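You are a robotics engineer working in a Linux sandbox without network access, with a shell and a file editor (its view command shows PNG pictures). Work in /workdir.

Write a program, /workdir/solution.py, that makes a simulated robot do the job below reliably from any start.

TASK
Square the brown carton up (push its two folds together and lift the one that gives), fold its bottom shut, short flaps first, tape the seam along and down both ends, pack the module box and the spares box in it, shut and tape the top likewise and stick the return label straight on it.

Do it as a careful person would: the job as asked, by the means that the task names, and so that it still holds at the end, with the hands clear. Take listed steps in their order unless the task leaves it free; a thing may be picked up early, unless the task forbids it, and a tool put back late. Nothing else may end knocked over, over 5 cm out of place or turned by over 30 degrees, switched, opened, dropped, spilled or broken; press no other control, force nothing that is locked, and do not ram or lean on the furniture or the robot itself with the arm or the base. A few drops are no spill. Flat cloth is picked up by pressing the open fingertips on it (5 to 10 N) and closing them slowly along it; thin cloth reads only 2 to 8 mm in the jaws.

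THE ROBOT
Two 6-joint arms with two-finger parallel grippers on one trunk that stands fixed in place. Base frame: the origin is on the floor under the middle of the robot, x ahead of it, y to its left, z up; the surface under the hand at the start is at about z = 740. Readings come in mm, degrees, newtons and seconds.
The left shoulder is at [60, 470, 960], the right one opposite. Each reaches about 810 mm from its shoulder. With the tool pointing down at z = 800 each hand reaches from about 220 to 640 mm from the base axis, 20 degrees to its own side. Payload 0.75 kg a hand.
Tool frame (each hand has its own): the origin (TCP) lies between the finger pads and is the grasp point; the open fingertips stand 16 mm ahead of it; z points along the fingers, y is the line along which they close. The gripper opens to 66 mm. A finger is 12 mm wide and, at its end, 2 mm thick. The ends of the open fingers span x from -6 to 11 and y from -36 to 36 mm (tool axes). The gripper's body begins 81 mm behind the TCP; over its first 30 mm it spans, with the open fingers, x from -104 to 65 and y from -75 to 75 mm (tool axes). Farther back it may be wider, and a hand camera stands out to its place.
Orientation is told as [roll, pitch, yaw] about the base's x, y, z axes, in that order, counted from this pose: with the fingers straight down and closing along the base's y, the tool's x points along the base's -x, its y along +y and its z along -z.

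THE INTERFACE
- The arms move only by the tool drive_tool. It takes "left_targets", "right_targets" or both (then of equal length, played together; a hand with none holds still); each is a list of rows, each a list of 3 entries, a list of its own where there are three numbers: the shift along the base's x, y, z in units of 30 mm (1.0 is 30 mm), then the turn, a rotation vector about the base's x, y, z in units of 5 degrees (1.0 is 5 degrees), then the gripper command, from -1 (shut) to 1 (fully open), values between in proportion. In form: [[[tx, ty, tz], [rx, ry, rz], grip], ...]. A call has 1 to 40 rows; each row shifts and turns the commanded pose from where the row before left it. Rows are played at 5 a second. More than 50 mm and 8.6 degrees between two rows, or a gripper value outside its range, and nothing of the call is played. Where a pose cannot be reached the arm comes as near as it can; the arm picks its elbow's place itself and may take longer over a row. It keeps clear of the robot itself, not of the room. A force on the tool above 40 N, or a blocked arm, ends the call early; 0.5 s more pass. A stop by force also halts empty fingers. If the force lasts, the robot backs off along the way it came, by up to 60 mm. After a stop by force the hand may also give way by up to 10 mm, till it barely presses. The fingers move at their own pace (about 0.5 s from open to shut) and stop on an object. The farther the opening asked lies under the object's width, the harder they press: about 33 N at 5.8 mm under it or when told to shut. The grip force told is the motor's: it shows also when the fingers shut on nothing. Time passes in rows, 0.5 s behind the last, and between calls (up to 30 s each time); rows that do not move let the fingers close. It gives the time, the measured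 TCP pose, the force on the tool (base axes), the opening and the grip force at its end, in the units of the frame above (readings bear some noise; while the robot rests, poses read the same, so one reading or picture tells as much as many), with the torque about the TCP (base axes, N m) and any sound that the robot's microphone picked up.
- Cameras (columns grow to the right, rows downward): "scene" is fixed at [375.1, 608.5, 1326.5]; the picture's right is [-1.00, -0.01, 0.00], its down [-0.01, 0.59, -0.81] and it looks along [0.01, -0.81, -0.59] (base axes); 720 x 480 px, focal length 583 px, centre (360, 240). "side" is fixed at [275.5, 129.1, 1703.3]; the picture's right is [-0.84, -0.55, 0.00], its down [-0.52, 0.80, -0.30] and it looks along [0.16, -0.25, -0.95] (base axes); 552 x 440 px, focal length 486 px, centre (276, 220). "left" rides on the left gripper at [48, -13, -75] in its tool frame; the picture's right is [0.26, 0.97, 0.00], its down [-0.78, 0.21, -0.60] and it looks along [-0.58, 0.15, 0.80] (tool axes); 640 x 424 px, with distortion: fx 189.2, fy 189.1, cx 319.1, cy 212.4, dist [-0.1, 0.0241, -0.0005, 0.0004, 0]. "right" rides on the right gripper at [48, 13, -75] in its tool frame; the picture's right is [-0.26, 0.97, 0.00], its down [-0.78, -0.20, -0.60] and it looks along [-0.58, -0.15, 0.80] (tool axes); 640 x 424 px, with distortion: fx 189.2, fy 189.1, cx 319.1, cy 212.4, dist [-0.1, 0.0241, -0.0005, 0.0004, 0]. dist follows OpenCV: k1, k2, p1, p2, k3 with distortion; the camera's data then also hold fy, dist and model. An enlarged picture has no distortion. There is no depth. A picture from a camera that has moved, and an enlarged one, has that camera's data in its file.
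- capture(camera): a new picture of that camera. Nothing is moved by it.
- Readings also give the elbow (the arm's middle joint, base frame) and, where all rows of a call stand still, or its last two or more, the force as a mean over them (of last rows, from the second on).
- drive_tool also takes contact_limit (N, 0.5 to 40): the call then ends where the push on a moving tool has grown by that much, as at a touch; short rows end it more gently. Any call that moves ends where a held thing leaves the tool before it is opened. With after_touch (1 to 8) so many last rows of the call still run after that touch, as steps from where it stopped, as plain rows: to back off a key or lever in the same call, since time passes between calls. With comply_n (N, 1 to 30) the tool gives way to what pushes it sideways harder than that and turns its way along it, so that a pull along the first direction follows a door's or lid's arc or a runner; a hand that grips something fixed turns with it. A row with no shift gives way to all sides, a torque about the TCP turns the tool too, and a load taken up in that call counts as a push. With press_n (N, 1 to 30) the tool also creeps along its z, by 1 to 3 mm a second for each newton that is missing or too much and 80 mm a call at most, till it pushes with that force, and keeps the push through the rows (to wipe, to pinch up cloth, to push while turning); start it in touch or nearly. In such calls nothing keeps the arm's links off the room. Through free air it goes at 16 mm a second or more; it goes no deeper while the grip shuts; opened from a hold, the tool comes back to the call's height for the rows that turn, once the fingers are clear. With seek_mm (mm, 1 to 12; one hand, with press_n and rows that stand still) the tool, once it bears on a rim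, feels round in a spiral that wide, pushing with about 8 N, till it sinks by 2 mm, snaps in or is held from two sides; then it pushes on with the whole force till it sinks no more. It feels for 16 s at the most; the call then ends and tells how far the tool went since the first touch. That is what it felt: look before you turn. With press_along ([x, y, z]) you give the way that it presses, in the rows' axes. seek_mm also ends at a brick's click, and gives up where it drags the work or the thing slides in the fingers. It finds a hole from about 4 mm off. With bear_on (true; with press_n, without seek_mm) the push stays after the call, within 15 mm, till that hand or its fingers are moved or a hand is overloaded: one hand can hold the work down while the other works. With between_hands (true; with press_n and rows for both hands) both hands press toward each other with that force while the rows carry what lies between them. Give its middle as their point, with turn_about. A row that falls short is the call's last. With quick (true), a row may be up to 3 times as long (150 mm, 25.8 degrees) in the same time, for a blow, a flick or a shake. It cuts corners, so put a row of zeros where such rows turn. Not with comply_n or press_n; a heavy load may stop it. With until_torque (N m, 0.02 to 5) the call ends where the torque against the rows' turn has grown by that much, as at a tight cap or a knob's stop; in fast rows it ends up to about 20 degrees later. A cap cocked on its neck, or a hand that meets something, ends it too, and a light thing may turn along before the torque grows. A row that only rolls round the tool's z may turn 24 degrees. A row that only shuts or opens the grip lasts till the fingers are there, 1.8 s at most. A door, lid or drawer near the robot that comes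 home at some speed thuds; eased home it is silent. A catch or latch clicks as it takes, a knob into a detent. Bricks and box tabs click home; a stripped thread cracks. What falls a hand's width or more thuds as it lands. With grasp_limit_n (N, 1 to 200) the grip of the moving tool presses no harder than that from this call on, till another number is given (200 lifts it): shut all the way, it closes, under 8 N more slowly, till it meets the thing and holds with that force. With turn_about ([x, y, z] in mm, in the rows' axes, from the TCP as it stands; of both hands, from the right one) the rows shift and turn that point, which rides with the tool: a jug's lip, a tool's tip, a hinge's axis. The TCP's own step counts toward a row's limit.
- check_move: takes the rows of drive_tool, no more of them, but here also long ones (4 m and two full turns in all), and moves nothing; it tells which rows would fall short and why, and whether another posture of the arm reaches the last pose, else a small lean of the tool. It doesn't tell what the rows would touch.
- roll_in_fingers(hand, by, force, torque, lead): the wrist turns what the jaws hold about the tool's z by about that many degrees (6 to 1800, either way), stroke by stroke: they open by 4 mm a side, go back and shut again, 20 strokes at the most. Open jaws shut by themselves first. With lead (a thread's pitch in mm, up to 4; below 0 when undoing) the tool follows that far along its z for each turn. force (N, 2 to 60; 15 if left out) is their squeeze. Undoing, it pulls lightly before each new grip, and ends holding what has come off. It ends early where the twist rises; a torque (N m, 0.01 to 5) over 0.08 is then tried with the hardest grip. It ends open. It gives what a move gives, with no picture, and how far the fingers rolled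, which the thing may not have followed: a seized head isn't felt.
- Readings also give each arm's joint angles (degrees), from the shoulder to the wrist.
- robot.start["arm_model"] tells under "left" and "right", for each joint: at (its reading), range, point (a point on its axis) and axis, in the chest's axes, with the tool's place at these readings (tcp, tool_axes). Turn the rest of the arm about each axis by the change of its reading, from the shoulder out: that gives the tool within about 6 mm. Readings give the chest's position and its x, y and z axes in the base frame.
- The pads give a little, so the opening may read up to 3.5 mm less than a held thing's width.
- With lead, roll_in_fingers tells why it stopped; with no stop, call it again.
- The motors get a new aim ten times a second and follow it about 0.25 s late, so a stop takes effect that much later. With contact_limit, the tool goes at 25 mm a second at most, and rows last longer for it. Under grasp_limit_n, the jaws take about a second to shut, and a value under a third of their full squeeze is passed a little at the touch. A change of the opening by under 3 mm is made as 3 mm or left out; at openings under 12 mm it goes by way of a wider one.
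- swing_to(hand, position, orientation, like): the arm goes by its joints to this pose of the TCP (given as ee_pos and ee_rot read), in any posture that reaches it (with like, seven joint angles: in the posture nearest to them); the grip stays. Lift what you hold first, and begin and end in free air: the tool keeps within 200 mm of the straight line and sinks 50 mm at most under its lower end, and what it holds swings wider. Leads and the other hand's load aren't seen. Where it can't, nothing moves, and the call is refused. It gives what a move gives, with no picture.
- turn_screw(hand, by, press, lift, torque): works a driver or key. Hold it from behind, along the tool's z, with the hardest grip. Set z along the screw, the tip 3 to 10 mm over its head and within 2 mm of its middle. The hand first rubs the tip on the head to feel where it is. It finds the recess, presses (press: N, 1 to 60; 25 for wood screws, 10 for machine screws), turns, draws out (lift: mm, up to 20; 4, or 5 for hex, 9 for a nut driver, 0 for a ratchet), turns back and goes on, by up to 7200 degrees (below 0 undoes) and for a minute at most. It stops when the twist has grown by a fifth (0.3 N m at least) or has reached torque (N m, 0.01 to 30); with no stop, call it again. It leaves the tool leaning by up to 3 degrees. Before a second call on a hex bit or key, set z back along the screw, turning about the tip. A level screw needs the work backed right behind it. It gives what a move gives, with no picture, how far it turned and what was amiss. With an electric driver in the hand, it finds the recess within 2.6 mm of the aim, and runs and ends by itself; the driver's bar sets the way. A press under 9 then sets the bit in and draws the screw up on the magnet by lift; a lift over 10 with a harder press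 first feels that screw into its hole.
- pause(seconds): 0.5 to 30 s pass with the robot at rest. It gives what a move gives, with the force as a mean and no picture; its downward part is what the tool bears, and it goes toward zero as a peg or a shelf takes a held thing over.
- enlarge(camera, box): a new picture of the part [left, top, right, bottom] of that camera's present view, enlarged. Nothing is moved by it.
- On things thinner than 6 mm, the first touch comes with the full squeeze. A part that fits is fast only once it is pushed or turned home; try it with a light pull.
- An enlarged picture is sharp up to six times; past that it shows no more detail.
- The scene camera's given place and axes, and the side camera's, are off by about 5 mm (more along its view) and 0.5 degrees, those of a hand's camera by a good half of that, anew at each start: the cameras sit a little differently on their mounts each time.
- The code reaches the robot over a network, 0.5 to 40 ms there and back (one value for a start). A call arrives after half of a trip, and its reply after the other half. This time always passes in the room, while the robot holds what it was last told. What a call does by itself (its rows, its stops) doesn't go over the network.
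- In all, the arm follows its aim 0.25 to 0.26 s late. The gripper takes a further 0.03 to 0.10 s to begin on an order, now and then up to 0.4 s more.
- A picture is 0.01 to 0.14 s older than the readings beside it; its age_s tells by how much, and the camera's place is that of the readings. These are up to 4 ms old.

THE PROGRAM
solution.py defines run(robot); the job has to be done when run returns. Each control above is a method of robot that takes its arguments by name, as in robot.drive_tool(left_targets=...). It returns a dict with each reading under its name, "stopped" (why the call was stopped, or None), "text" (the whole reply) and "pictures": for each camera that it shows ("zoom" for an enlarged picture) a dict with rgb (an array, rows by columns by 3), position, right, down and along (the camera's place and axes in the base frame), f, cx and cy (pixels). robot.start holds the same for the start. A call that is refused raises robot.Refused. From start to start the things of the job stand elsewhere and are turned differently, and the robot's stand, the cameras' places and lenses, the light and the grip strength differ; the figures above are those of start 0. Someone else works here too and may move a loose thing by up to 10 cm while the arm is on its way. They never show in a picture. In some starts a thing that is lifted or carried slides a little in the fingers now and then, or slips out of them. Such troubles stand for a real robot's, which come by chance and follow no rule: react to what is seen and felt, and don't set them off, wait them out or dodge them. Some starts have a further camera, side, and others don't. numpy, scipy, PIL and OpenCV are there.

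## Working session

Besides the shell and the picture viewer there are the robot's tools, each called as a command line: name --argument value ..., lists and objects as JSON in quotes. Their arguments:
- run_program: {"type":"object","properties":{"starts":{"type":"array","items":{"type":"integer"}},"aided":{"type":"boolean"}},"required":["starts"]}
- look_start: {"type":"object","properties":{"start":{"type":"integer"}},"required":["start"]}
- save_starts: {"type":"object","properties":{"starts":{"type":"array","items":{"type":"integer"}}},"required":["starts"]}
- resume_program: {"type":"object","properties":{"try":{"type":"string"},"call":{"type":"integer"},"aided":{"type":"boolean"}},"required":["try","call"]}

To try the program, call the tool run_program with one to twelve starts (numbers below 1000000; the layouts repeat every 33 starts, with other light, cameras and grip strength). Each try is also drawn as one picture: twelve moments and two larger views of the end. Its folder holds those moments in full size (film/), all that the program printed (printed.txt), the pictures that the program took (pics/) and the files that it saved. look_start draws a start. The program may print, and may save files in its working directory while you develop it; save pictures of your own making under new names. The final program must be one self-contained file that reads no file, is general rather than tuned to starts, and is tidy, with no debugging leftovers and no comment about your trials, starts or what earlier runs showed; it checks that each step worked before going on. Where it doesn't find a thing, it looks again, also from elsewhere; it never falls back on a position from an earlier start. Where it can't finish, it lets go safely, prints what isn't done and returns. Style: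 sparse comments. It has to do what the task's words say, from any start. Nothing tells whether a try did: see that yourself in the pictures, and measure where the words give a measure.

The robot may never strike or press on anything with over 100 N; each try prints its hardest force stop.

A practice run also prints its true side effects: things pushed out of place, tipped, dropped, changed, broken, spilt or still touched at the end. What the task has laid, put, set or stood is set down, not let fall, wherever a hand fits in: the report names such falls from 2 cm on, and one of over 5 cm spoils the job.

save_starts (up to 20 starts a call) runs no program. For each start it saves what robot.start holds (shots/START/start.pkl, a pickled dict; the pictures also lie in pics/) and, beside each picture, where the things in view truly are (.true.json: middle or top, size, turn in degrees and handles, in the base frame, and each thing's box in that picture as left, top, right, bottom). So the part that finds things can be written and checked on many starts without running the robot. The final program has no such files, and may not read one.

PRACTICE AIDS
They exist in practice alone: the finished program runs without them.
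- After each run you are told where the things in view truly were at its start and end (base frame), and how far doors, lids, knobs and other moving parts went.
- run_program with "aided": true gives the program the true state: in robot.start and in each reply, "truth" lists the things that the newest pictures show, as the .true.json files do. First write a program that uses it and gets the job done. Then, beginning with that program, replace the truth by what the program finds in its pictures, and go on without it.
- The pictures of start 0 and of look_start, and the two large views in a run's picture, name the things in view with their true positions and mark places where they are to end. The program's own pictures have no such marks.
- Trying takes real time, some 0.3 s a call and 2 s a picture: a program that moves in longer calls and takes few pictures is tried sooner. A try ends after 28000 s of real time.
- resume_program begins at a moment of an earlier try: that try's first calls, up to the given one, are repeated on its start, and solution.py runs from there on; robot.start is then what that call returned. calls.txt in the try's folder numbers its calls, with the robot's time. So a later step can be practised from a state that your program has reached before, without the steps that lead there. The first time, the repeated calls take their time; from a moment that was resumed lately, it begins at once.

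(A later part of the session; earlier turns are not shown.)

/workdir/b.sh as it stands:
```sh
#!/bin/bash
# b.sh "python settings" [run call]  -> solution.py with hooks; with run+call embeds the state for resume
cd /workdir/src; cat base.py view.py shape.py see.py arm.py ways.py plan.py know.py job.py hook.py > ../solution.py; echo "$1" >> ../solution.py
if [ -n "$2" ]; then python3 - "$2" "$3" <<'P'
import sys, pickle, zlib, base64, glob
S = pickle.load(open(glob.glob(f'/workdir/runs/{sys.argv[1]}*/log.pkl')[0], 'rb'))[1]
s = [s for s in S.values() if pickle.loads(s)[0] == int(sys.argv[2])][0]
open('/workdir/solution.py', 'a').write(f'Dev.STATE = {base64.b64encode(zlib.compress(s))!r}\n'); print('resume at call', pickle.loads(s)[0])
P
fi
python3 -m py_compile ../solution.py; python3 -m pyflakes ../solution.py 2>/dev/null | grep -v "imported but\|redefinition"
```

View /workdir/runs/112_start13/film.png

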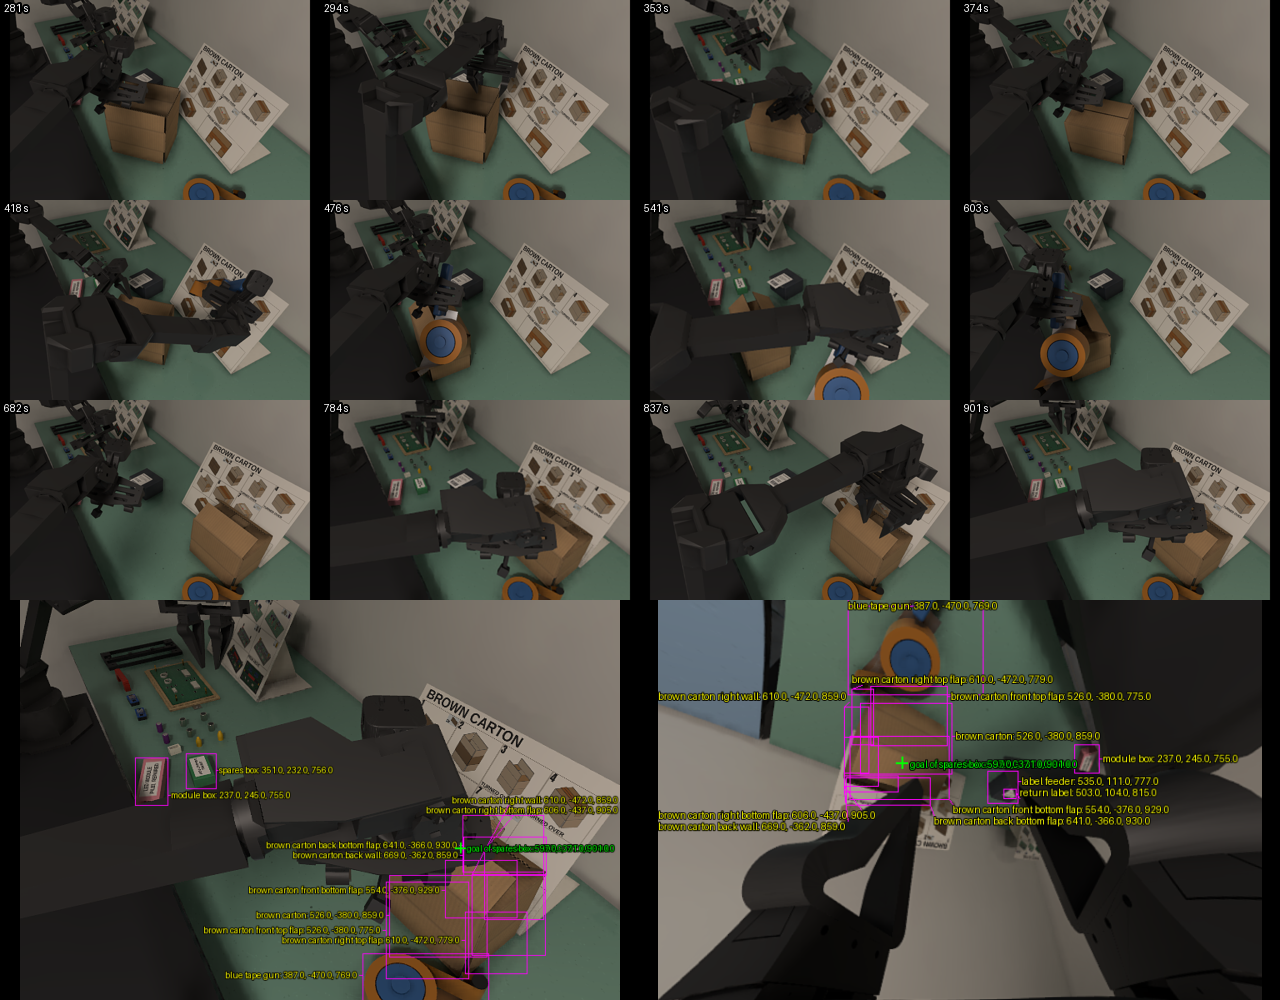

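```bash
cd /workdir; grep -l "was refused" runs/*/log.txt; grep -h "HELD tape" runs/10[0-9]*/log.txt | cut -c1-110 | awk '{$1="";print}' | sort | uniq -c | sort -rn | head -50; grep -h "HELD .* box" runs/10[5-9]*/log.txt | cut -c1-110 | head -30; sed -n 255,258p runs/112*/calls.txt | cut -c1-400
```

```text
runs/090_start28/log.txt
runs/093_start28/log.txt
runs/112_start13/log.txt
      1  HELD tape gun [6.5 -0.1 -2 ] [0.7 -6.2 0.6] err centre [1 -1 1] handle [2 0 1]
      1  HELD tape gun [3.6 -0.2 -1.2] [0.7 -9.1 -0.2] err centre [2 -5 5] handle [3 -4 5]
      1  HELD tape gun [1.4 0.5 0.8] [0.2 -3.9 0.3] err centre [2 3 2] handle [1 4 3]
      1  HELD tape gun [1.3 0 -0.6] [0.3 -2.7 -0.1] err centre [-2 -1 0] handle [-1 -1 3]
      1  HELD tape gun [1.3 -0.7 -0.4] [1 -5.6 -0.5] err centre [-4 2 1] handle [-4 3 0]
      1  HELD tape gun [1.1 -0.8 3 ] [1.5 -2.7 -0.6] err centre [5 5 -2] handle [7 4 -3]
      1  HELD tape gun [1.1 -0.1 -0.6] [0.3 -3 -0 ] err centre [-3 -1 0] handle [-2 -1 2]
      1  HELD tape gun [0.9 -0.7 8.2] [0.8 -2.9 -0.9] err centre [3 5 -2] handle [4 3 -14]
      1  HELD tape gun [0.7 -1.2 3.7] [1.9 -1 -0.4] err centre [-3 1 -2] handle [-1 -0 -2]
      1  HELD tape gun [0.6 -1.4 0.1] [0.6 -0.5 0.8] err centre [1 0 -1] handle [2 -0 1]
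      1  HELD tape gun [0.3 -0.2 0.3] [0.5 -0.4 0.2] err centre [1 1 4] handle [2 1 5]
      1  HELD tape gun [0.1 -1 4.1] [1.7 -1.2 -0.8] err centre [6 5 -2] handle [7 4 -4]
      1  HELD tape gun [0 0.9 -1.7] [-0.6 -0 0.3] err centre [4 1 4] handle [6 0 3]
      1  HELD tape gun [0 0.2 -1 ] [0.2 -0.4 0.5] err centre [4 -1 -5] handle [5 -2 -7]
      1  HELD tape gun [-3.1 0.6 -4.8] [-0.4 -9.7 0.9] err centre [4 -2 -0] handle [5 -1 -1]
      1  HELD tape gun [-1.2 -0.8 1.6] [1.3 -7.2 -1 ] err centre [2 5 -5] handle [3 4 -8]
      1  HELD tape gun [-1 0.4 5.2] [0.2 -2.8 -0.7] err centre [2 4 -1] handle [2 3 -12]
      1  HELD tape gun [-0.8 0.4 0.9] [0.2 0.3 0.5] err centre [1 3 2] handle [2 4 2]
      1  HELD tape gun [-0.7 -1.1 7.3] [1.1 -1 -1 ] err centre [10 0 -1] handle [10 -1 -16]
      1  HELD tape gun [-0.3 0.3 -0.2] [0.2 -1.2 0.4] err centre [3 -4 3] handle [4 -3 3]
      1  HELD tape gun [-0.2 0.5 -3.1] [0.2 -9.2 0.1] err centre [2 4 -5] handle [2 2 -7]
      1  HELD tape gun [-0.2 -1.4 -0.3] [0.4 -0.7 0.7] err centre [1 0 -0] handle [1 0 0]
      1  HELD tape gun [-0 0 0] [0 0 0] err centre [7 -2 3] handle [6 -1 -11]
      1  HELD tape gun [-0 0 0] [0 0 0] err centre [-7 -0 5] handle [-8 2 -9]
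      1  HELD tape gun [-0 -0.6 2 ] [0.7 -0.5 -0.1] err centre [5 -0 -7] handle [6 -2 -9]
      1  HELD tape gun [-0 -0.1 1.1] [0.3 0.3 0.1] err centre [2 1 4] handle [2 2 4]
[381] HELD module box [-0.7 1 1.8] [-0.1 -2.2 0.2] err [-3 1 -2] yaw 1 tilt 0
[417] HELD module box [-0.7 0.6 3.1] [-0.1 2.1 -0.1] err [-3 2 -1] yaw -0 tilt 3
[444] HELD spares box [-2 0.4 -1.8] [-0.2 0.2 1 ] err [-2 1 -1] yaw 0 tilt 1
[488] HELD spares box [-0.7 0.2 1.1] [-0.2 -1.4 0.1] err [-2 1 -1] yaw 0 tilt 1
[521] HELD spares box [-1.6 0.5 -0.5] [-0.1 -0.5 0.6] err [-3 3 -1] yaw 0 tilt 1
[44] HELD module box [-0 -0.1 1.5] [-0 3.7 -0.4] err [-7 1 0] yaw 0 tilt 4
[332] HELD module box [-1.9 -0.2 -2.5] [0.3 0.3 -1 ] err [-6 1 1] yaw -0 tilt 0
[366] HELD module box [-0.9 0.1 -2.2] [0.1 -0.6 0.2] err [-6 1 -1] yaw -0 tilt 1
[394] HELD spares box [-1 0.6 1.3] [-0.2 -0.8 0.2] err [-7 1 -1] yaw -1 tilt 0
[427] HELD spares box [-3.7 -0.9 -3.1] [-0.3 1 -0.2] err [-6 -0 -1] yaw -0 tilt 2
[42] HELD module box [-1.9 0.5 0.1] [-0 -0.7 -0.1] err [0 4 -1] yaw -0 tilt 0
[44] HELD module box [0.2 0.6 -0.6] [-0.1 -0.7 -0.1] err [-2 -1 0] yaw 0 tilt 0
[354] HELD module box [-0.3 0.6 1.4] [-0.4 -0.4 0.5] err [-3 -1 -1] yaw -0 tilt 0
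[393] HELD module box [0.9 -0.4 -2.5] [0 -0.1 0.1] err [-3 -2 -1] yaw 0 tilt 1
[421] HELD spares box [-1 0.2 0.6] [-0.1 0.6 0.1] err [-3 0 -1] yaw 1 tilt 1
[453] HELD spares box [-2.2 -0.4 -1.7] [-0 -0.4 -0.4] err [-1 -3 -1] yaw 0 tilt 1
[44] HELD spares box [1 0.3 1 ] [-0.1 0.3 -0.2] err [1 -2 -2] yaw -0 tilt 0
[44] HELD module box [-0.1 0.2 2.5] [0 -0.4 0.4] err [6 2 -1] yaw -0 tilt 0
[74] HELD spares box [-0.5 0.8 1.4] [0.2 -0.5 -0.5] err [6 2 -1] yaw -1 tilt 0
[391] HELD module box [-1.2 -0.7 -0.2] [0.1 -0.1 0.6] err [5 1 1] yaw 0 tilt 0
[426] HELD module box [1.3 -0.1 1.2] [0 -0.3 0.3] err [5 1 -2] yaw 0 tilt 1
[455] HELD spares box [-1.8 0.5 0.9] [0.3 -0.7 0.2] err [6 0 -1] yaw -0 tilt 0
[488] HELD spares box [-0 0.1 -0.9] [-0.3 0.1 0.2] err [5 -0 -2] yaw 0 tilt 1
[42] HELD module box [-0.9 0.4 1.9] [-0.4 -0.8 -0.7] err [2 -4 -2] yaw -1 tilt 0
[43] HELD module box [0.2 0.8 0.4] [-0 -1 0.6] err [0 4 -1] yaw 1 tilt 0
[410] HELD module box [0.3 0.4 1.6] [-0.2 -0.8 0.4] err [2 3 -1] yaw -0 tilt 0
[442] HELD module box [0.3 0.5 1.6] [-0.1 -0.7 -0 ] err [0 3 -2] yaw 0 tilt 0
[469] HELD spares box [-1 0.4 1.5] [-0.1 -0.2 -0.4] err [1 3 -2] yaw -0 tilt 1
[505] HELD spares box [-0.4 0.7 -0.4] [-0.1 -0.8 0.6] err [-1 4 -1] yaw -0 tilt 1
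[44] HELD spares box [1.6 0.5 0.7] [-0.2 0.5 -0 ] err [1 -1 -1] yaw -0 tilt 0
255 463.8 s drive_tool
256 464.8 s drive_tool
257 466.0 s swing_to
258 471.4 s drive_tool
```

```bash
cd /workdir; cat src/see.py; grep -H "HELD tape gun \[-*0 0 0\]\|HELD tape gun \[0.9 -0.7 8\|HELD tape gun \[-0.7 -1.1 7\|HELD tape gun \[-1 0.4 5" runs/10*/log.txt | cut -c1-60
```

```text
# ---------------------------------------------------------------- finding things

CELL = 5.0
GRID = np.dstack(np.meshgrid(np.arange(100, 801, CELL), np.arange(-800, 701, CELL), indexing='ij'))


def level(z): return np.dstack([GRID, np.full(GRID.shape[:2], z)])


def cells(image, P):
    """The values of a map of the bench at these points."""
    i = np.clip(np.rint((P[..., :2] - GRID[0, 0]) / CELL), 0, A(GRID.shape[:2]) - 1).astype(int)
    return image[i[..., 0], i[..., 1]]


def spot(views, thing, near=None, within=150):
    """Match a thing's stencil with what the views show from above; returns its place and the share that matched."""
    shown = sum(v.shows(level(BENCH + thing.level)) for v in views)
    known = np.max([TINTED, colours('white')] + [c for c, _ in thing.stencil], axis=0)
    plan = shown / np.maximum(shown @ known, 0.7 + 0.1 * len(views))[..., None]
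    maps = [(plan @ c).astype(np.float32) for c, _ in thing.stencil]
    likely = cv2.blur(maps[0], (21, 21))[::2, ::2] * (1 if near is None else norm(GRID[::2, ::2] - near[:2]) < within)
    P = GRID[::2, ::2][likely >= max(0.3 * likely.max(), 0.01)]
    best = A([0.0, 0, 0]), 0.0
    for yaw in np.arange(-180, thing.period - 180, 7.5) if len(P) else ():
        shares = [cells(m, P[:, None] + points @ rz(yaw)[:2, :2].T).mean(1) for m, (_, points) in zip(maps, thing.stencil)]
        share = np.prod(shares, axis=0)**(1 / len(maps))
        if share.max() > best[1]:
            best = A([*P[share.argmax()], yaw]), share.max()
    return best


def first_hit(faces, eye, rays):
    """The nearest face that each ray meets (-1 for none), and how far along the ray."""
    n = np.cross(faces[:, 2] - faces[:, 0], faces[:, 3] - faces[:, 1])
    slope = rays @ n.T
    t = ((faces[:, 0] - eye) * n).sum(1) / np.where(np.abs(slope) < 1e-9, 1e-9, slope)
    hit = t > 0
    for i in range(4):
        m = np.cross(n, faces[:, (i + 1) % 4] - faces[:, i])
        hit &= ((eye - faces[:, i]) * m).sum(1) + t * (rays @ m.T) >= 0
    t = np.where(hit, t, np.inf)
    return np.where(hit.any(1), t.argmin(1), -1), t.min(1)


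def on_edges(faces, edge, s):
    a, b = faces.reshape(-1, 3)[edge], np.roll(faces, -1, 1).reshape(-1, 3)[edge]
    return a + s[:, None] * (b - a)


def outline(view, T, faces, kinds):
    """Points where a face borders on another surface: edge, place along it, pixel and outward normal."""
    eye, side = T[:3, 3], (np.roll(faces, -1, 1) - faces).reshape(-1, 3)
    count = np.minimum(norm(side) * view.f[0] / np.maximum(norm(faces.reshape(-1, 3) + side / 2 - eye), 60) / 6 + 0.7, 30).astype(int)
    edge = np.repeat(np.arange(len(side)), count)
    s = (np.arange(len(edge)) - np.repeat(np.cumsum(count) - count, count) + 0.5) / np.repeat(count, count)
    X = on_edges(faces, edge, s)
    uv = view.project(X, T)
    keep = ((X - eye) @ T[:3, 2] > 0.45 * norm(X - eye)) & (uv > 5).all(1) & (uv < A(view.rgb.shape[1::-1]) - 6).all(1)
    edge, s, X, uv = edge[keep], s[keep], X[keep], uv[keep]
    out = np.cross(side[edge], X - eye)
    out *= (0.02 / np.maximum(norm(out), 1e-9) * np.sign(((X - faces.mean(1)[edge // 4]) * out).sum(1)))[:, None]
    inner, outer = (first_hit(faces, eye, X - eye + k * out)[0] for k in (-1, 1))
    keep = (inner == edge // 4) & ((outer < 0) | (kinds[outer] != kinds[inner])) & INSIDE[kinds[inner]].any(1)
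    along = view.project(X + 0.01 * side[edge], T) - uv
    normal = along[:, ::-1] * [1, -1] / np.maximum(norm(along), 1e-9)[:, None]
    normal *= np.sign(((view.project(X + out, T) - uv) * normal).sum(1))[:, None]
    return edge[keep], s[keep], uv[keep], normal[keep]


def find_edges(view, uv, normal, kinds, reach, w=3):
    """How far along each normal the edge lies in the picture, how clear it is, and whether the place is in plain view."""
    t = np.arange(-reach - w, reach + w + 1.0)
    P, side = uv[:, None] + t[:, None] * normal[:, None], normal[:, None, ::-1] * [1, -1]
    line = sum(sample(view.image(), P + k * side) for k in (-1, 0, 1)) / 3
    own, other = (np.einsum('ijk,ik->ij', line[..., :-3], m[kinds]) for m in (INSIDE, OUTSIDE))
    n = len(t) - 2 * w
    score = sum(own[:, k:k + n] for k in range(w)) * sum(other[:, w + 1 + k:w + 1 + k + n] for k in range(w)) / w**2
    t, step = t[w:-w], norm(line[:, w + 1:w + 1 + n, -3:] - line[:, w - 1:w - 1 + n, -3:])**2
    best = (score * np.exp(-0.2 * (t / reach)**2)).argmax(1)
    step *= np.abs(np.arange(n) - best[:, None]) <= 2
    return (step * t).sum(1) / np.maximum(step.sum(1), 1e-6), score[np.arange(len(uv)), best], (own + other).mean(1) > 0.7


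def jacobian(f, x):
    r = f(x)
    return r, np.column_stack([(f(x + 0.01 * e) - r) / 0.01 for e in np.eye(len(x))])


def fit(views, things, cameras=(), reaches=(16, 10, 6, 4, 3), others=()):
    """Move the things, and correct the cameras, till the outlines lie on the edges in the pictures."""
    x = np.concatenate([t.x for t in things] + [c.error for c in cameras])
    prior = np.concatenate([t.x for t in things] + [0 * c.error for c in cameras])
    sigma = np.concatenate([t.sigma for t in [*things, *cameras]])
    cuts, free = np.cumsum([len(t.sigma) for t in [*things, *cameras]])[:-1], sigma > 0
    kinds = np.concatenate([t.kinds for t in [*things, *others]])
    owner = np.concatenate([[i] * len(t.kinds) for i, t in enumerate([*things, *others])])

    def scene(values):
        x[free] = values
        parts = np.split(x, cuts)
        errors = dict(zip(cameras, parts[len(things):]))
        return (np.concatenate([t.faces(p) for t, p in zip(things, parts)] + [t.faces(t.x) for t in others]),
                [v.pose(errors.get(v.camera)) for v in views])

    def misses(values):
        faces, poses = scene(values)
        return np.concatenate([((v.project(on_edges(faces, edge, s), T) - uv) * normal).sum(1)
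                               for v, T, (edge, s, uv, normal, _) in zip(views, poses, found)])

    now = x[free]
    for reach in reaches:
        faces, poses = scene(now)
        found, absent = [], []
        for v, T in zip(views, poses):
            edge, s, uv, normal = outline(v, T, faces, kinds)
            off, score, plain = find_edges(v, uv, normal, kinds[edge // 4], reach) if len(uv) else (s, s, s > 0)
            absent += list(owner[edge // 4][plain & (score <= 0.25)])
            keep = (score > 0.25) & (owner[edge // 4] < len(things))
            found.append([a[keep] for a in (edge, s, uv + off[:, None] * normal, normal, score)])
        score = np.concatenate([f[4] for f in found])
        r, J = jacobian(misses, now)
        step = 0 * now
        for c in np.geomspace(reach, max(0.8, reach / 6), 8):
            weight = score / (1 + ((r + J @ step) / c)**2)**2 / max(1.5, reach / 3)**2
            H = (J.T * weight) @ J + np.diag(sigma[free]**-2.0)
            step = -np.linalg.solve(H, (J.T * weight) @ r + (now - prior[free]) / sigma[free]**2)
        now = now + step
    x[free] = now
    doubt = np.zeros(len(x))
    doubt[free] = np.sqrt(np.diag(np.linalg.inv(H)))
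    good = owner[np.concatenate([f[0] for f in found]) // 4][np.abs(r + J @ step) < 2]
    fit.r = r + J @ step; fit.found = found; fit.H = H
    for i, (thing, part, spread) in enumerate(zip(things, np.split(x, cuts), np.split(doubt, cuts))):
        thing.x, thing.doubt, thing.support = part, spread, int((good == i).sum())
        thing.match = thing.support / (thing.support + absent.count(i) + 5)
    for camera, part in zip(cameras, np.split(x, cuts)[len(things):]):
        camera.error = part


def align(views, things):
    """A first correction of the cameras, from where each picture by itself shows the things."""
    cameras = list(dict.fromkeys(v.camera for v in views))
    seen = []
    for v in views:
        for i, thing in enumerate(things):
            x, share = spot([v], thing)
            if share > 0.72:
                X = at(place(x), [*thing.stencil[0][1].mean(0), thing.level])
                seen.append((v, i, v.project(X), X))
    start = A([np.median([X for _, k, _, X in seen if k == i] or [np.zeros(3)], axis=0) for i in range(len(things))])
    sigma = np.concatenate([np.tile([60, 60, 1], len(things))] + [c.sigma + 1e-6 for c in cameras])

    def misses(u):
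        x = u * sigma
        errors, places = dict(zip(cameras, x[start.size:].reshape(len(cameras), -1))), start + x[:start.size].reshape(-1, 3)
        return np.concatenate([(v.project(places[i], v.pose(errors[v.camera])) - uv) * 150 / v.f for v, i, uv, _ in seen])

    if len(seen) < 8:
        return
    u = np.zeros(len(sigma))
    for c in (30, 20, 10, 6, 4, 4):
        r, J = jacobian(misses, u)
        weight = np.repeat(1 / (1 + (norm(r.reshape(-1, 2)) / c)**2)**2, 2) / 4
        u -= np.linalg.solve((J.T * weight) @ J + np.eye(len(u)), (J.T * weight) @ r + u)
    align.seen, align.r = seen, norm(r.reshape(-1, 2))
    for camera, error in zip(cameras, (u * sigma)[start.size:].reshape(len(cameras), -1)):
        camera.error = error


def heights(views, things):
    """The bench's front edge, and how high whatever else may stand: space is free where bench shows through it."""
    Z = A([1, 15, 30, 45, 65, 90, 120, 160, 210, 280.0])
    free = np.zeros((len(Z), *GRID.shape[:2]), bool)
    for v in views:
        clear, T = (v.image()[..., :-3] @ colours('bench') > 0.7).astype(np.uint8), v.pose()
        for face in np.concatenate([t.faces(t.x) for t in things]):
            if ((face - T[:3, 3]) @ T[:3, 2] > 0.4 * norm(face - T[:3, 3])).all():
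                rim = v.project(rims(face[None], 20), T).round().astype(np.int32)
                cv2.polylines(cv2.fillPoly(clear, [rim], 1), [rim], True, 1, 9)
        clear = cv2.erode(clear, np.ones((5, 5))).astype(np.float32)[..., None]
        for i, z in enumerate(Z):
            free[i] |= sample(clear, np.clip(v.project(level(BENCH + z), T), -9, 9999))[..., 0] > 0.9
    free[-1] = True
    x, y = GRID[:, 0, 0], GRID[0, :, 1]
    bench = cv2.morphologyEx(free[0].astype(np.uint8), cv2.MORPH_OPEN, np.ones((7, 7)))
    front = np.median(x[bench[:, np.abs(y + 100) < 300].argmax(0)])
    right = y[bench[np.abs(x - front - 150) < 100].argmax(1)].max()
    return front, (Z[free.argmax(0)] - 1) * (GRID > [front + 20, right + 30]).all(-1)


class Room:
    """How far points keep from what stands on the bench, up to 30 mm."""

    def __init__(self, unknown, things):
        relief = np.where(unknown > 0, unknown + BENCH, 0).astype(np.float32)
        for face in (face for t in things for face in t.faces(t.x)):
            cover = np.zeros_like(relief)
            cv2.fillConvexPoly(cover, ((face[:, :2] - GRID[0, 0]) / CELL * 16).astype(np.int32)[:, ::-1].copy(), face[:, 2].max(), shift=4)
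            relief = np.maximum(relief, cover)
        self.reliefs = np.dstack([cv2.dilate(relief, cv2.getStructuringElement(cv2.MORPH_ELLIPSE, (n, n))) for n in range(1, 13, 2)])
        self.wide = cv2.dilate(relief, cv2.getStructuringElement(cv2.MORPH_ELLIPSE, (17, 17))).clip(
            np.where(GRID[..., 0] < TRUNK[0] + 10, TRUNK[1] - 10, BENCH + 35))

    def floor(self, P): return cells(self.wide, P) + 20

    def __call__(self, P):
        return np.maximum(P[..., 2:] - cells(self.reliefs, P), CELL * np.arange(6)).min(-1).clip(0, 30)
runs/105_start1/log.txt:[255] HELD tape gun [-1 0.4 5.2] [0.
runs/105_start1/log.txt:[632] HELD tape gun [0.9 -0.7 8.2] [
runs/108_start10/log.txt:[212] HELD tape gun [-0 0 0] [0 0 0
runs/109_start12/log.txt:[272] HELD tape gun [-0 0 0] [0 0 0
runs/109_start12/log.txt:[577] HELD tape gun [-0.7 -1.1 7.3]
```

```bash
cd /workdir; cat src/view.py
```

```text
# ---------------------------------------------------------------- pictures

HUES = {'card': (0.23, 0.33), 'bench': (-0.25, 0.13), 'green': (-0.62, 0.40), 'tape': (0.42, 0.78),
        'pink': (0.42, -0.06), 'blue': (-0.45, -0.36), 'pale': (-0.17, -0.15), 'grey': (0.0, 0.02)}
COLOURS = [*HUES, 'dark', 'white']


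def colours(*names): return A([c in names for c in COLOURS], np.float32)


def chroma(rgb):
    x = np.log(rgb + 4.0)
    return x[..., :2] - x[..., 1:]


def sample(image, uv):
    uv = uv.astype(np.float32)
    parts = [cv2.remap(image[..., i:i + 4], uv, None, cv2.INTER_LINEAR) for i in range(0, image.shape[2], 4)]
    return np.dstack(parts)


class Camera:
    """`error` holds what is amiss in the joints that carry the camera, in the arm's foot and in the mount."""

    def __init__(self, name):
        self.name, self.error, self.gain = name, np.zeros(18), np.ones(3, np.float32)
        self.sigma = A([1, 0.7, 1, 3, 2.5, 4, 4, 2.5, 2.5, 0.25, 0.25, 0, 2, 2, 4, 0.3, 0.3, 0.3] if name in HANDS else
                       [0] * 12 + [3, 3, 7, 0.4, 0.4, 0.4])

    def balance(self, pictures):
        """Set the colours and the brightness by the bench."""
        rgb = np.concatenate([cv2.blur(p, (5, 5))[::4, ::4].reshape(-1, 3) for p in pictures]).astype(np.float32)
        rgb = rgb[rgb[:, 1] > 45]
        hue = HUES['bench']
        for reach in (0.2, 0.15, 0.1, 0.07):
            near = norm(chroma(rgb) - hue) < reach
            if near.sum() < 200:
                return
            hue = np.median(chroma(rgb[near]), axis=0)
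        red, blue = np.exp((HUES['bench'] - hue) * [1, -1])
        self.gain = A([red, 1, blue], np.float32) * 115 / np.median(rgb[near, 1]).astype(np.float32)


class View:
    """A picture, and where it was taken from."""

    def __init__(self, picture, camera, q=None, read=np.eye(4)):
        self.camera, self.q, self.rgb, self.sorted = camera, q, picture['rgb'], None
        self.f, self.c = A([picture['f'], picture.get('fy', picture['f'])]), A([picture['cx'], picture['cy']])
        self.dist = A(picture.get('dist', np.zeros(5)), float)
        R = Rotation.from_matrix(np.column_stack([picture[k] for k in ('right', 'down', 'along')])).as_matrix()
        self.mount = inv(read) @ tf(picture['position'], R)

    def hand(self, error=None):
        error = self.camera.error if error is None else error
        return np.eye(4) if self.q is None else foot(self.camera.name, error) @ fk(self.camera.name, self.q + error[:6])

    def pose(self, error=None):
        error = self.camera.error if error is None else error
        return self.hand(error) @ nudge(self.mount, error[12:])

    def project(self, X, T=None):
        T = self.pose() if T is None else T
        d = (np.asarray(X, float) - T[:3, 3]) @ T[:3, :3]
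        x = d[..., :2] / np.maximum(d[..., 2:], 1e-3)
        k1, k2, p1, p2, k3 = self.dist
        r2, a, b = np.minimum((x**2).sum(-1, keepdims=True), 9.0), x[..., :1], x[..., 1:]
        skew = np.concatenate([2 * p1 * a * b + p2 * (r2 + 2 * a * a), p1 * (r2 + 2 * b * b) + 2 * p2 * a * b], -1)
        return (x * (1 + r2 * (k1 + r2 * (k2 + r2 * k3))) + skew * (r2 < 9)) * self.f + self.c

    def image(self):
        """For each pixel, its share in each of COLOURS, and then its red, green and blue."""
        if self.sorted is None:
            rgb = cv2.GaussianBlur(self.rgb * self.camera.gain, (0, 0), 0.6)
            top, hue = rgb.max(-1, keepdims=True), chroma(rgb)
            fade = np.clip(top / (top + 12) / 0.89, 0.3, 1)
            d = np.dstack([((hue - fade * A(c, np.float32))**2).sum(-1) for c in HUES.values()])
            p = np.exp((d.min(-1, keepdims=True) - d) / 0.01)
            black = np.clip((46 - top) / 12, 0, 1)
            p = (1 - black) * p / p.sum(-1, keepdims=True) + black * np.eye(len(HUES))[-1]
            dark, white = np.clip((85 - top) / 20, 0, 1), np.clip((top - 120) / 25, 0, 1)
            pale, grey = p[..., -2:-1], p[..., -1:]
            self.sorted = np.dstack([p[..., :-2], pale * (1 - dark), grey * (1 - dark - white), (pale + grey) * dark,
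                                     grey * white, rgb]).astype(np.float32)
        return self.sorted

    def shows(self, X):
        """The colours seen at a grid of points."""
        return sample(self.image()[..., :-3], np.clip(self.project(X), -9, 9999))
```

```bash
cd /workdir; grep -h -B2 "was refused" runs/09[03]*/log.txt | cut -c1-200; ./b.sh "
Dev.tries = 1; Dev.last = 3
_hop = Arms.hop
def hop(self, arm, q):
    say('HOP', arm.q.round(), q.round(), arm.joints().round(), tip(arm.reach(q)).round(), self.left.joints().round())
    try: _hop(self, arm, q)
    except Trouble as e:
        say('REF', e)
        for dq in ([0,0,0,0,10,0],[0,0,0,0,-10,0],[0,-8,0,0,0,0],[0,0,0,15,0,0],[0,0,0,-15,0,0]):
            try: _hop(self, arm, q + dq); say('ok', dq); break
            except Trouble as e: say('REF', dq)
        raise
Arms.hop = hop
Dev.instead = lambda job: job.let_go()
" 112_start13 251
```

```text
[495] label:1680 l [201 -158 926] e[-9 46 34] 64d F[1 -4 -4] w0.0
[496] label:1680 l [211 -203 891] e[1 2 -1] 0d F[-4 10 4] w0.0
[497] TROUBLE swing_to was refused: it found no way there; nothing moved label:1680 approach:1271 enter:834 hop:808 call:1750 call:749
--
[492] label:1682 l [196 -159 932] e[-3 37 47] 56d F[-0 -1 3] w0.0
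[493] label:1682 l [199 -194 884] e[-0 1 -0] 0d F[-0 -1 4] w0.0
[494] TROUBLE swing_to was refused: it found no way there; nothing moved label:1682 approach:1279 enter:834 hop:808 call:1752 call:749
resume at call 251
```

resume_program --try "runs/112_start13" --call 251 --aided true

```text
start 13: the program ran to its end; ended at 480 s after 17 calls; force stops 0; side effects: none; picture: runs/113_start13/film.png
truly, at the start (base frame, mm): brown carton middle [341.0, -153.0, 742.0], turned -52.0 degrees; module box middle [291.0, 62.0, 755.0], turned 133.0 degrees; brown carton inside top [308.0, -179.0, 813.0], turned -52.0 degrees; spares box middle [351.0, 232.0, 756.0], turned -97.0 degrees; return label middle [503.0, 104.0, 815.0], turned -78.0 degrees; brown carton left wall middle [322.0, -129.0, 748.0], turned to 2.0 degrees (shut 90.0, open 0.0); brown carton left bottom flap middle [259.0, -178.0, 748.0], turned to 0.0 degrees (shut 90.0, open 0.0); label feeder middle [535.0, 111.0, 777.0], turned -78.0 degrees; brown carton front bottom flap middle [275.0, -204.0, 742.0], turned to 0.0 degrees (shut 90.0, open 0.0); brown carton left top flap middle [385.0, -80.0, 748.0], turned to 0.0 degrees (shut 90.0, open 0.0); brown carton back wall middle [427.0, -263.0, 751.0], turned to 178.0 degrees (shut 90.0, open 0.0); brown carton front top flap middle [407.0, -101.0, 742.0], turned to 0.0 degrees (shut 90.0, open 0.0); brown carton back bottom flap middle [361.0, -314.0, 751.0], turned to 0.0 degrees (shut 90.0, open 0.0); brown carton back top flap middle [493.0, -211.0, 751.0], turned to 0.0 degrees (shut 90.0, open 0.0); power socket middle [325.0, 360.0, 749.0], turned 3.0 degrees; guide pin middle [390.0, 360.0, 753.0], turned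 -87.0 degrees
truly, at the end (base frame, mm): brown carton middle [274.0, -141.0, 859.0], turned -84.0 degrees; module box middle [237.0, 245.0, 755.0], turned 69.0 degrees; spares box middle [351.0, 232.0, 756.0], turned -97.0 degrees; return label middle [503.0, 104.0, 815.0], turned -78.0 degrees; blue tape gun middle [387.0, -473.0, 769.0], turned 2.0 degrees; brown carton back bottom flap middle [389.0, -129.0, 930.0], turned to 51.0 degrees (shut 90.0, open 0.0); brown carton left bottom flap middle [338.0, -68.0, 905.0], turned to 86.8 degrees (shut 90.0, open 0.0); brown carton front bottom flap middle [301.0, -138.0, 930.0], turned to 50.2 degrees (shut 90.0, open 0.0); brown carton left wall middle [335.0, -32.0, 859.0], turned to 89.9 degrees (shut 90.0, open 0.0); brown carton back wall middle [417.0, -126.0, 859.0], turned to 90.1 degrees (shut 90.0, open 0.0); brown carton right bottom flap middle [353.0, -200.0, 905.0], turned to 86.8 degrees (shut 90.0, open 0.0); brown carton right wall middle [357.0, -235.0, 859.0], turned to 89.9 degrees (shut 90.0, open 0.0); brown carton left top flap middle [335.0, -32.0, 779.0], turned to -0.0 degrees (shut 90.0, open 0.0); brown carton back top flap middle [417.0, -126.0, 775.0], turned to 0.6 degrees (shut 90.0, open 0.0); brown carton right top flap middle [357.0, -235.0, 779.0], turned to -0.1 degrees (shut 90.0, open 0.0); brown carton front top flap middle [275.0, -141.0, 775.0], turned to 0.6 degrees (shut 90.0, open 0.0)
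truly, parts that move: brown carton left wall turns from 90 (shut) to 0 (open) degrees: 2 at the start, 2 to 92 on the way, 89.9 at the end; brown carton left bottom flap turns from 90 (shut) to 0 (open) degrees: 0 at the start, 0 to 105.3 on the way, 86.8 at the end; brown carton front bottom flap turns from 90 (shut) to 0 (open) degrees: 0 at the start, 0 to 90.4 on the way, 50.2 at the end; brown carton left top flap turns from 90 (shut) to 0 (open) degrees: 0 at the start, 0 to 0 on the way, -0 at the end; brown carton back wall turns from 90 (shut) to 0 (open) degrees: 178 at the start, 87.9 to 178 on the way, 90.1 at the end; brown carton front top flap turns from 90 (shut) to 0 (open) degrees: 0 at the start, -1.4 to 7.6 on the way, 0.6 at the end; brown carton back bottom flap turns from 90 (shut) to 0 (open) degrees: 0 at the start, 0 to 90.4 on the way, 51 at the end; brown carton back top flap turns from 90 (shut) to 0 (open) degrees: 0 at the start, -3.6 to 12.4 on the way, 0.6 at the end
[258] 3 swing_to was refused: it found no way there; nothing moved
Not done 3
```

```bash
cd /workdir; W=220 ./L 113 0
```

```text
[251] STEP 3 shutting and taping its bottom
[251] MARK let_go
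[252] let_go:1898 l [361 -79 930] e[-7 3 -33] 4d F[7 -10 -16] w32.4
[253] let_go:1898 r [270 -103 1092] e[1 -3 -3] 1d F[2 9 -5] w21.9
[254] put_ba:1437 r [448 -265 1054] e[-5 5 -4] 4d F[8 6 -7] w22.5
[255] put_ba:1437 r [451 -274 1051] e[-2 -3 -7] 1d F[8 7 -5] w22.5
[255] HOP [30 -17 135 37 -11 56] [2 -24 129 15 11 135] [29 -17 136 24 -15 71] [478 -441 1084] [51 34 68 37 51 -66]
[256] REF swing_to was refused: it found no way there; nothing moved
[257] REF [0, 0, 0, 0, 10, 0]
[258] put_ba:1437 hop r [495 -448 1112] e[42 -178 54] 69d F[2 3 -10] w22.2
[258] ok [0, 0, 0, 0, -10, 0]
[258] TROUBLE swing_to was refused: it found no way there; nothing moved <lambda>:2066 <lambda>:2094 g:2055 let_go:1900 put_back:1437 enter:871 travel:883 hop:2086 hop:838 call:1945 call:778
[261] MARK let_go
[262] let_go:1898 l [368 -77 1004] e[-1 2 -8] 1d F[0 -1 -6] w31.8
[263] let_go:1898 r [448 -452 1140] e[1 -1 3] 1d F[10 1 -2] w22.2
[264] put_ba:1437 r [341 -495 806] e[4 0 0] F[10 0 -10] w21.6
[265] set_do:1425 r [336 -496 768] e[0 -1 0] 1d F[-8 0 2] w21.9
[266] set_do:1427 r [334 -496 750] e[-1 -1 0] F[1 -1 10] w21.9
[267] set_do:1430 r [333 -495 749] e[-3 0 -1] 1d F[0 -1 5] w49.8
[268] set_do:1433 r [331 -495 812] e[-5 0 2] F[0 -1 -7] w49.8
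```

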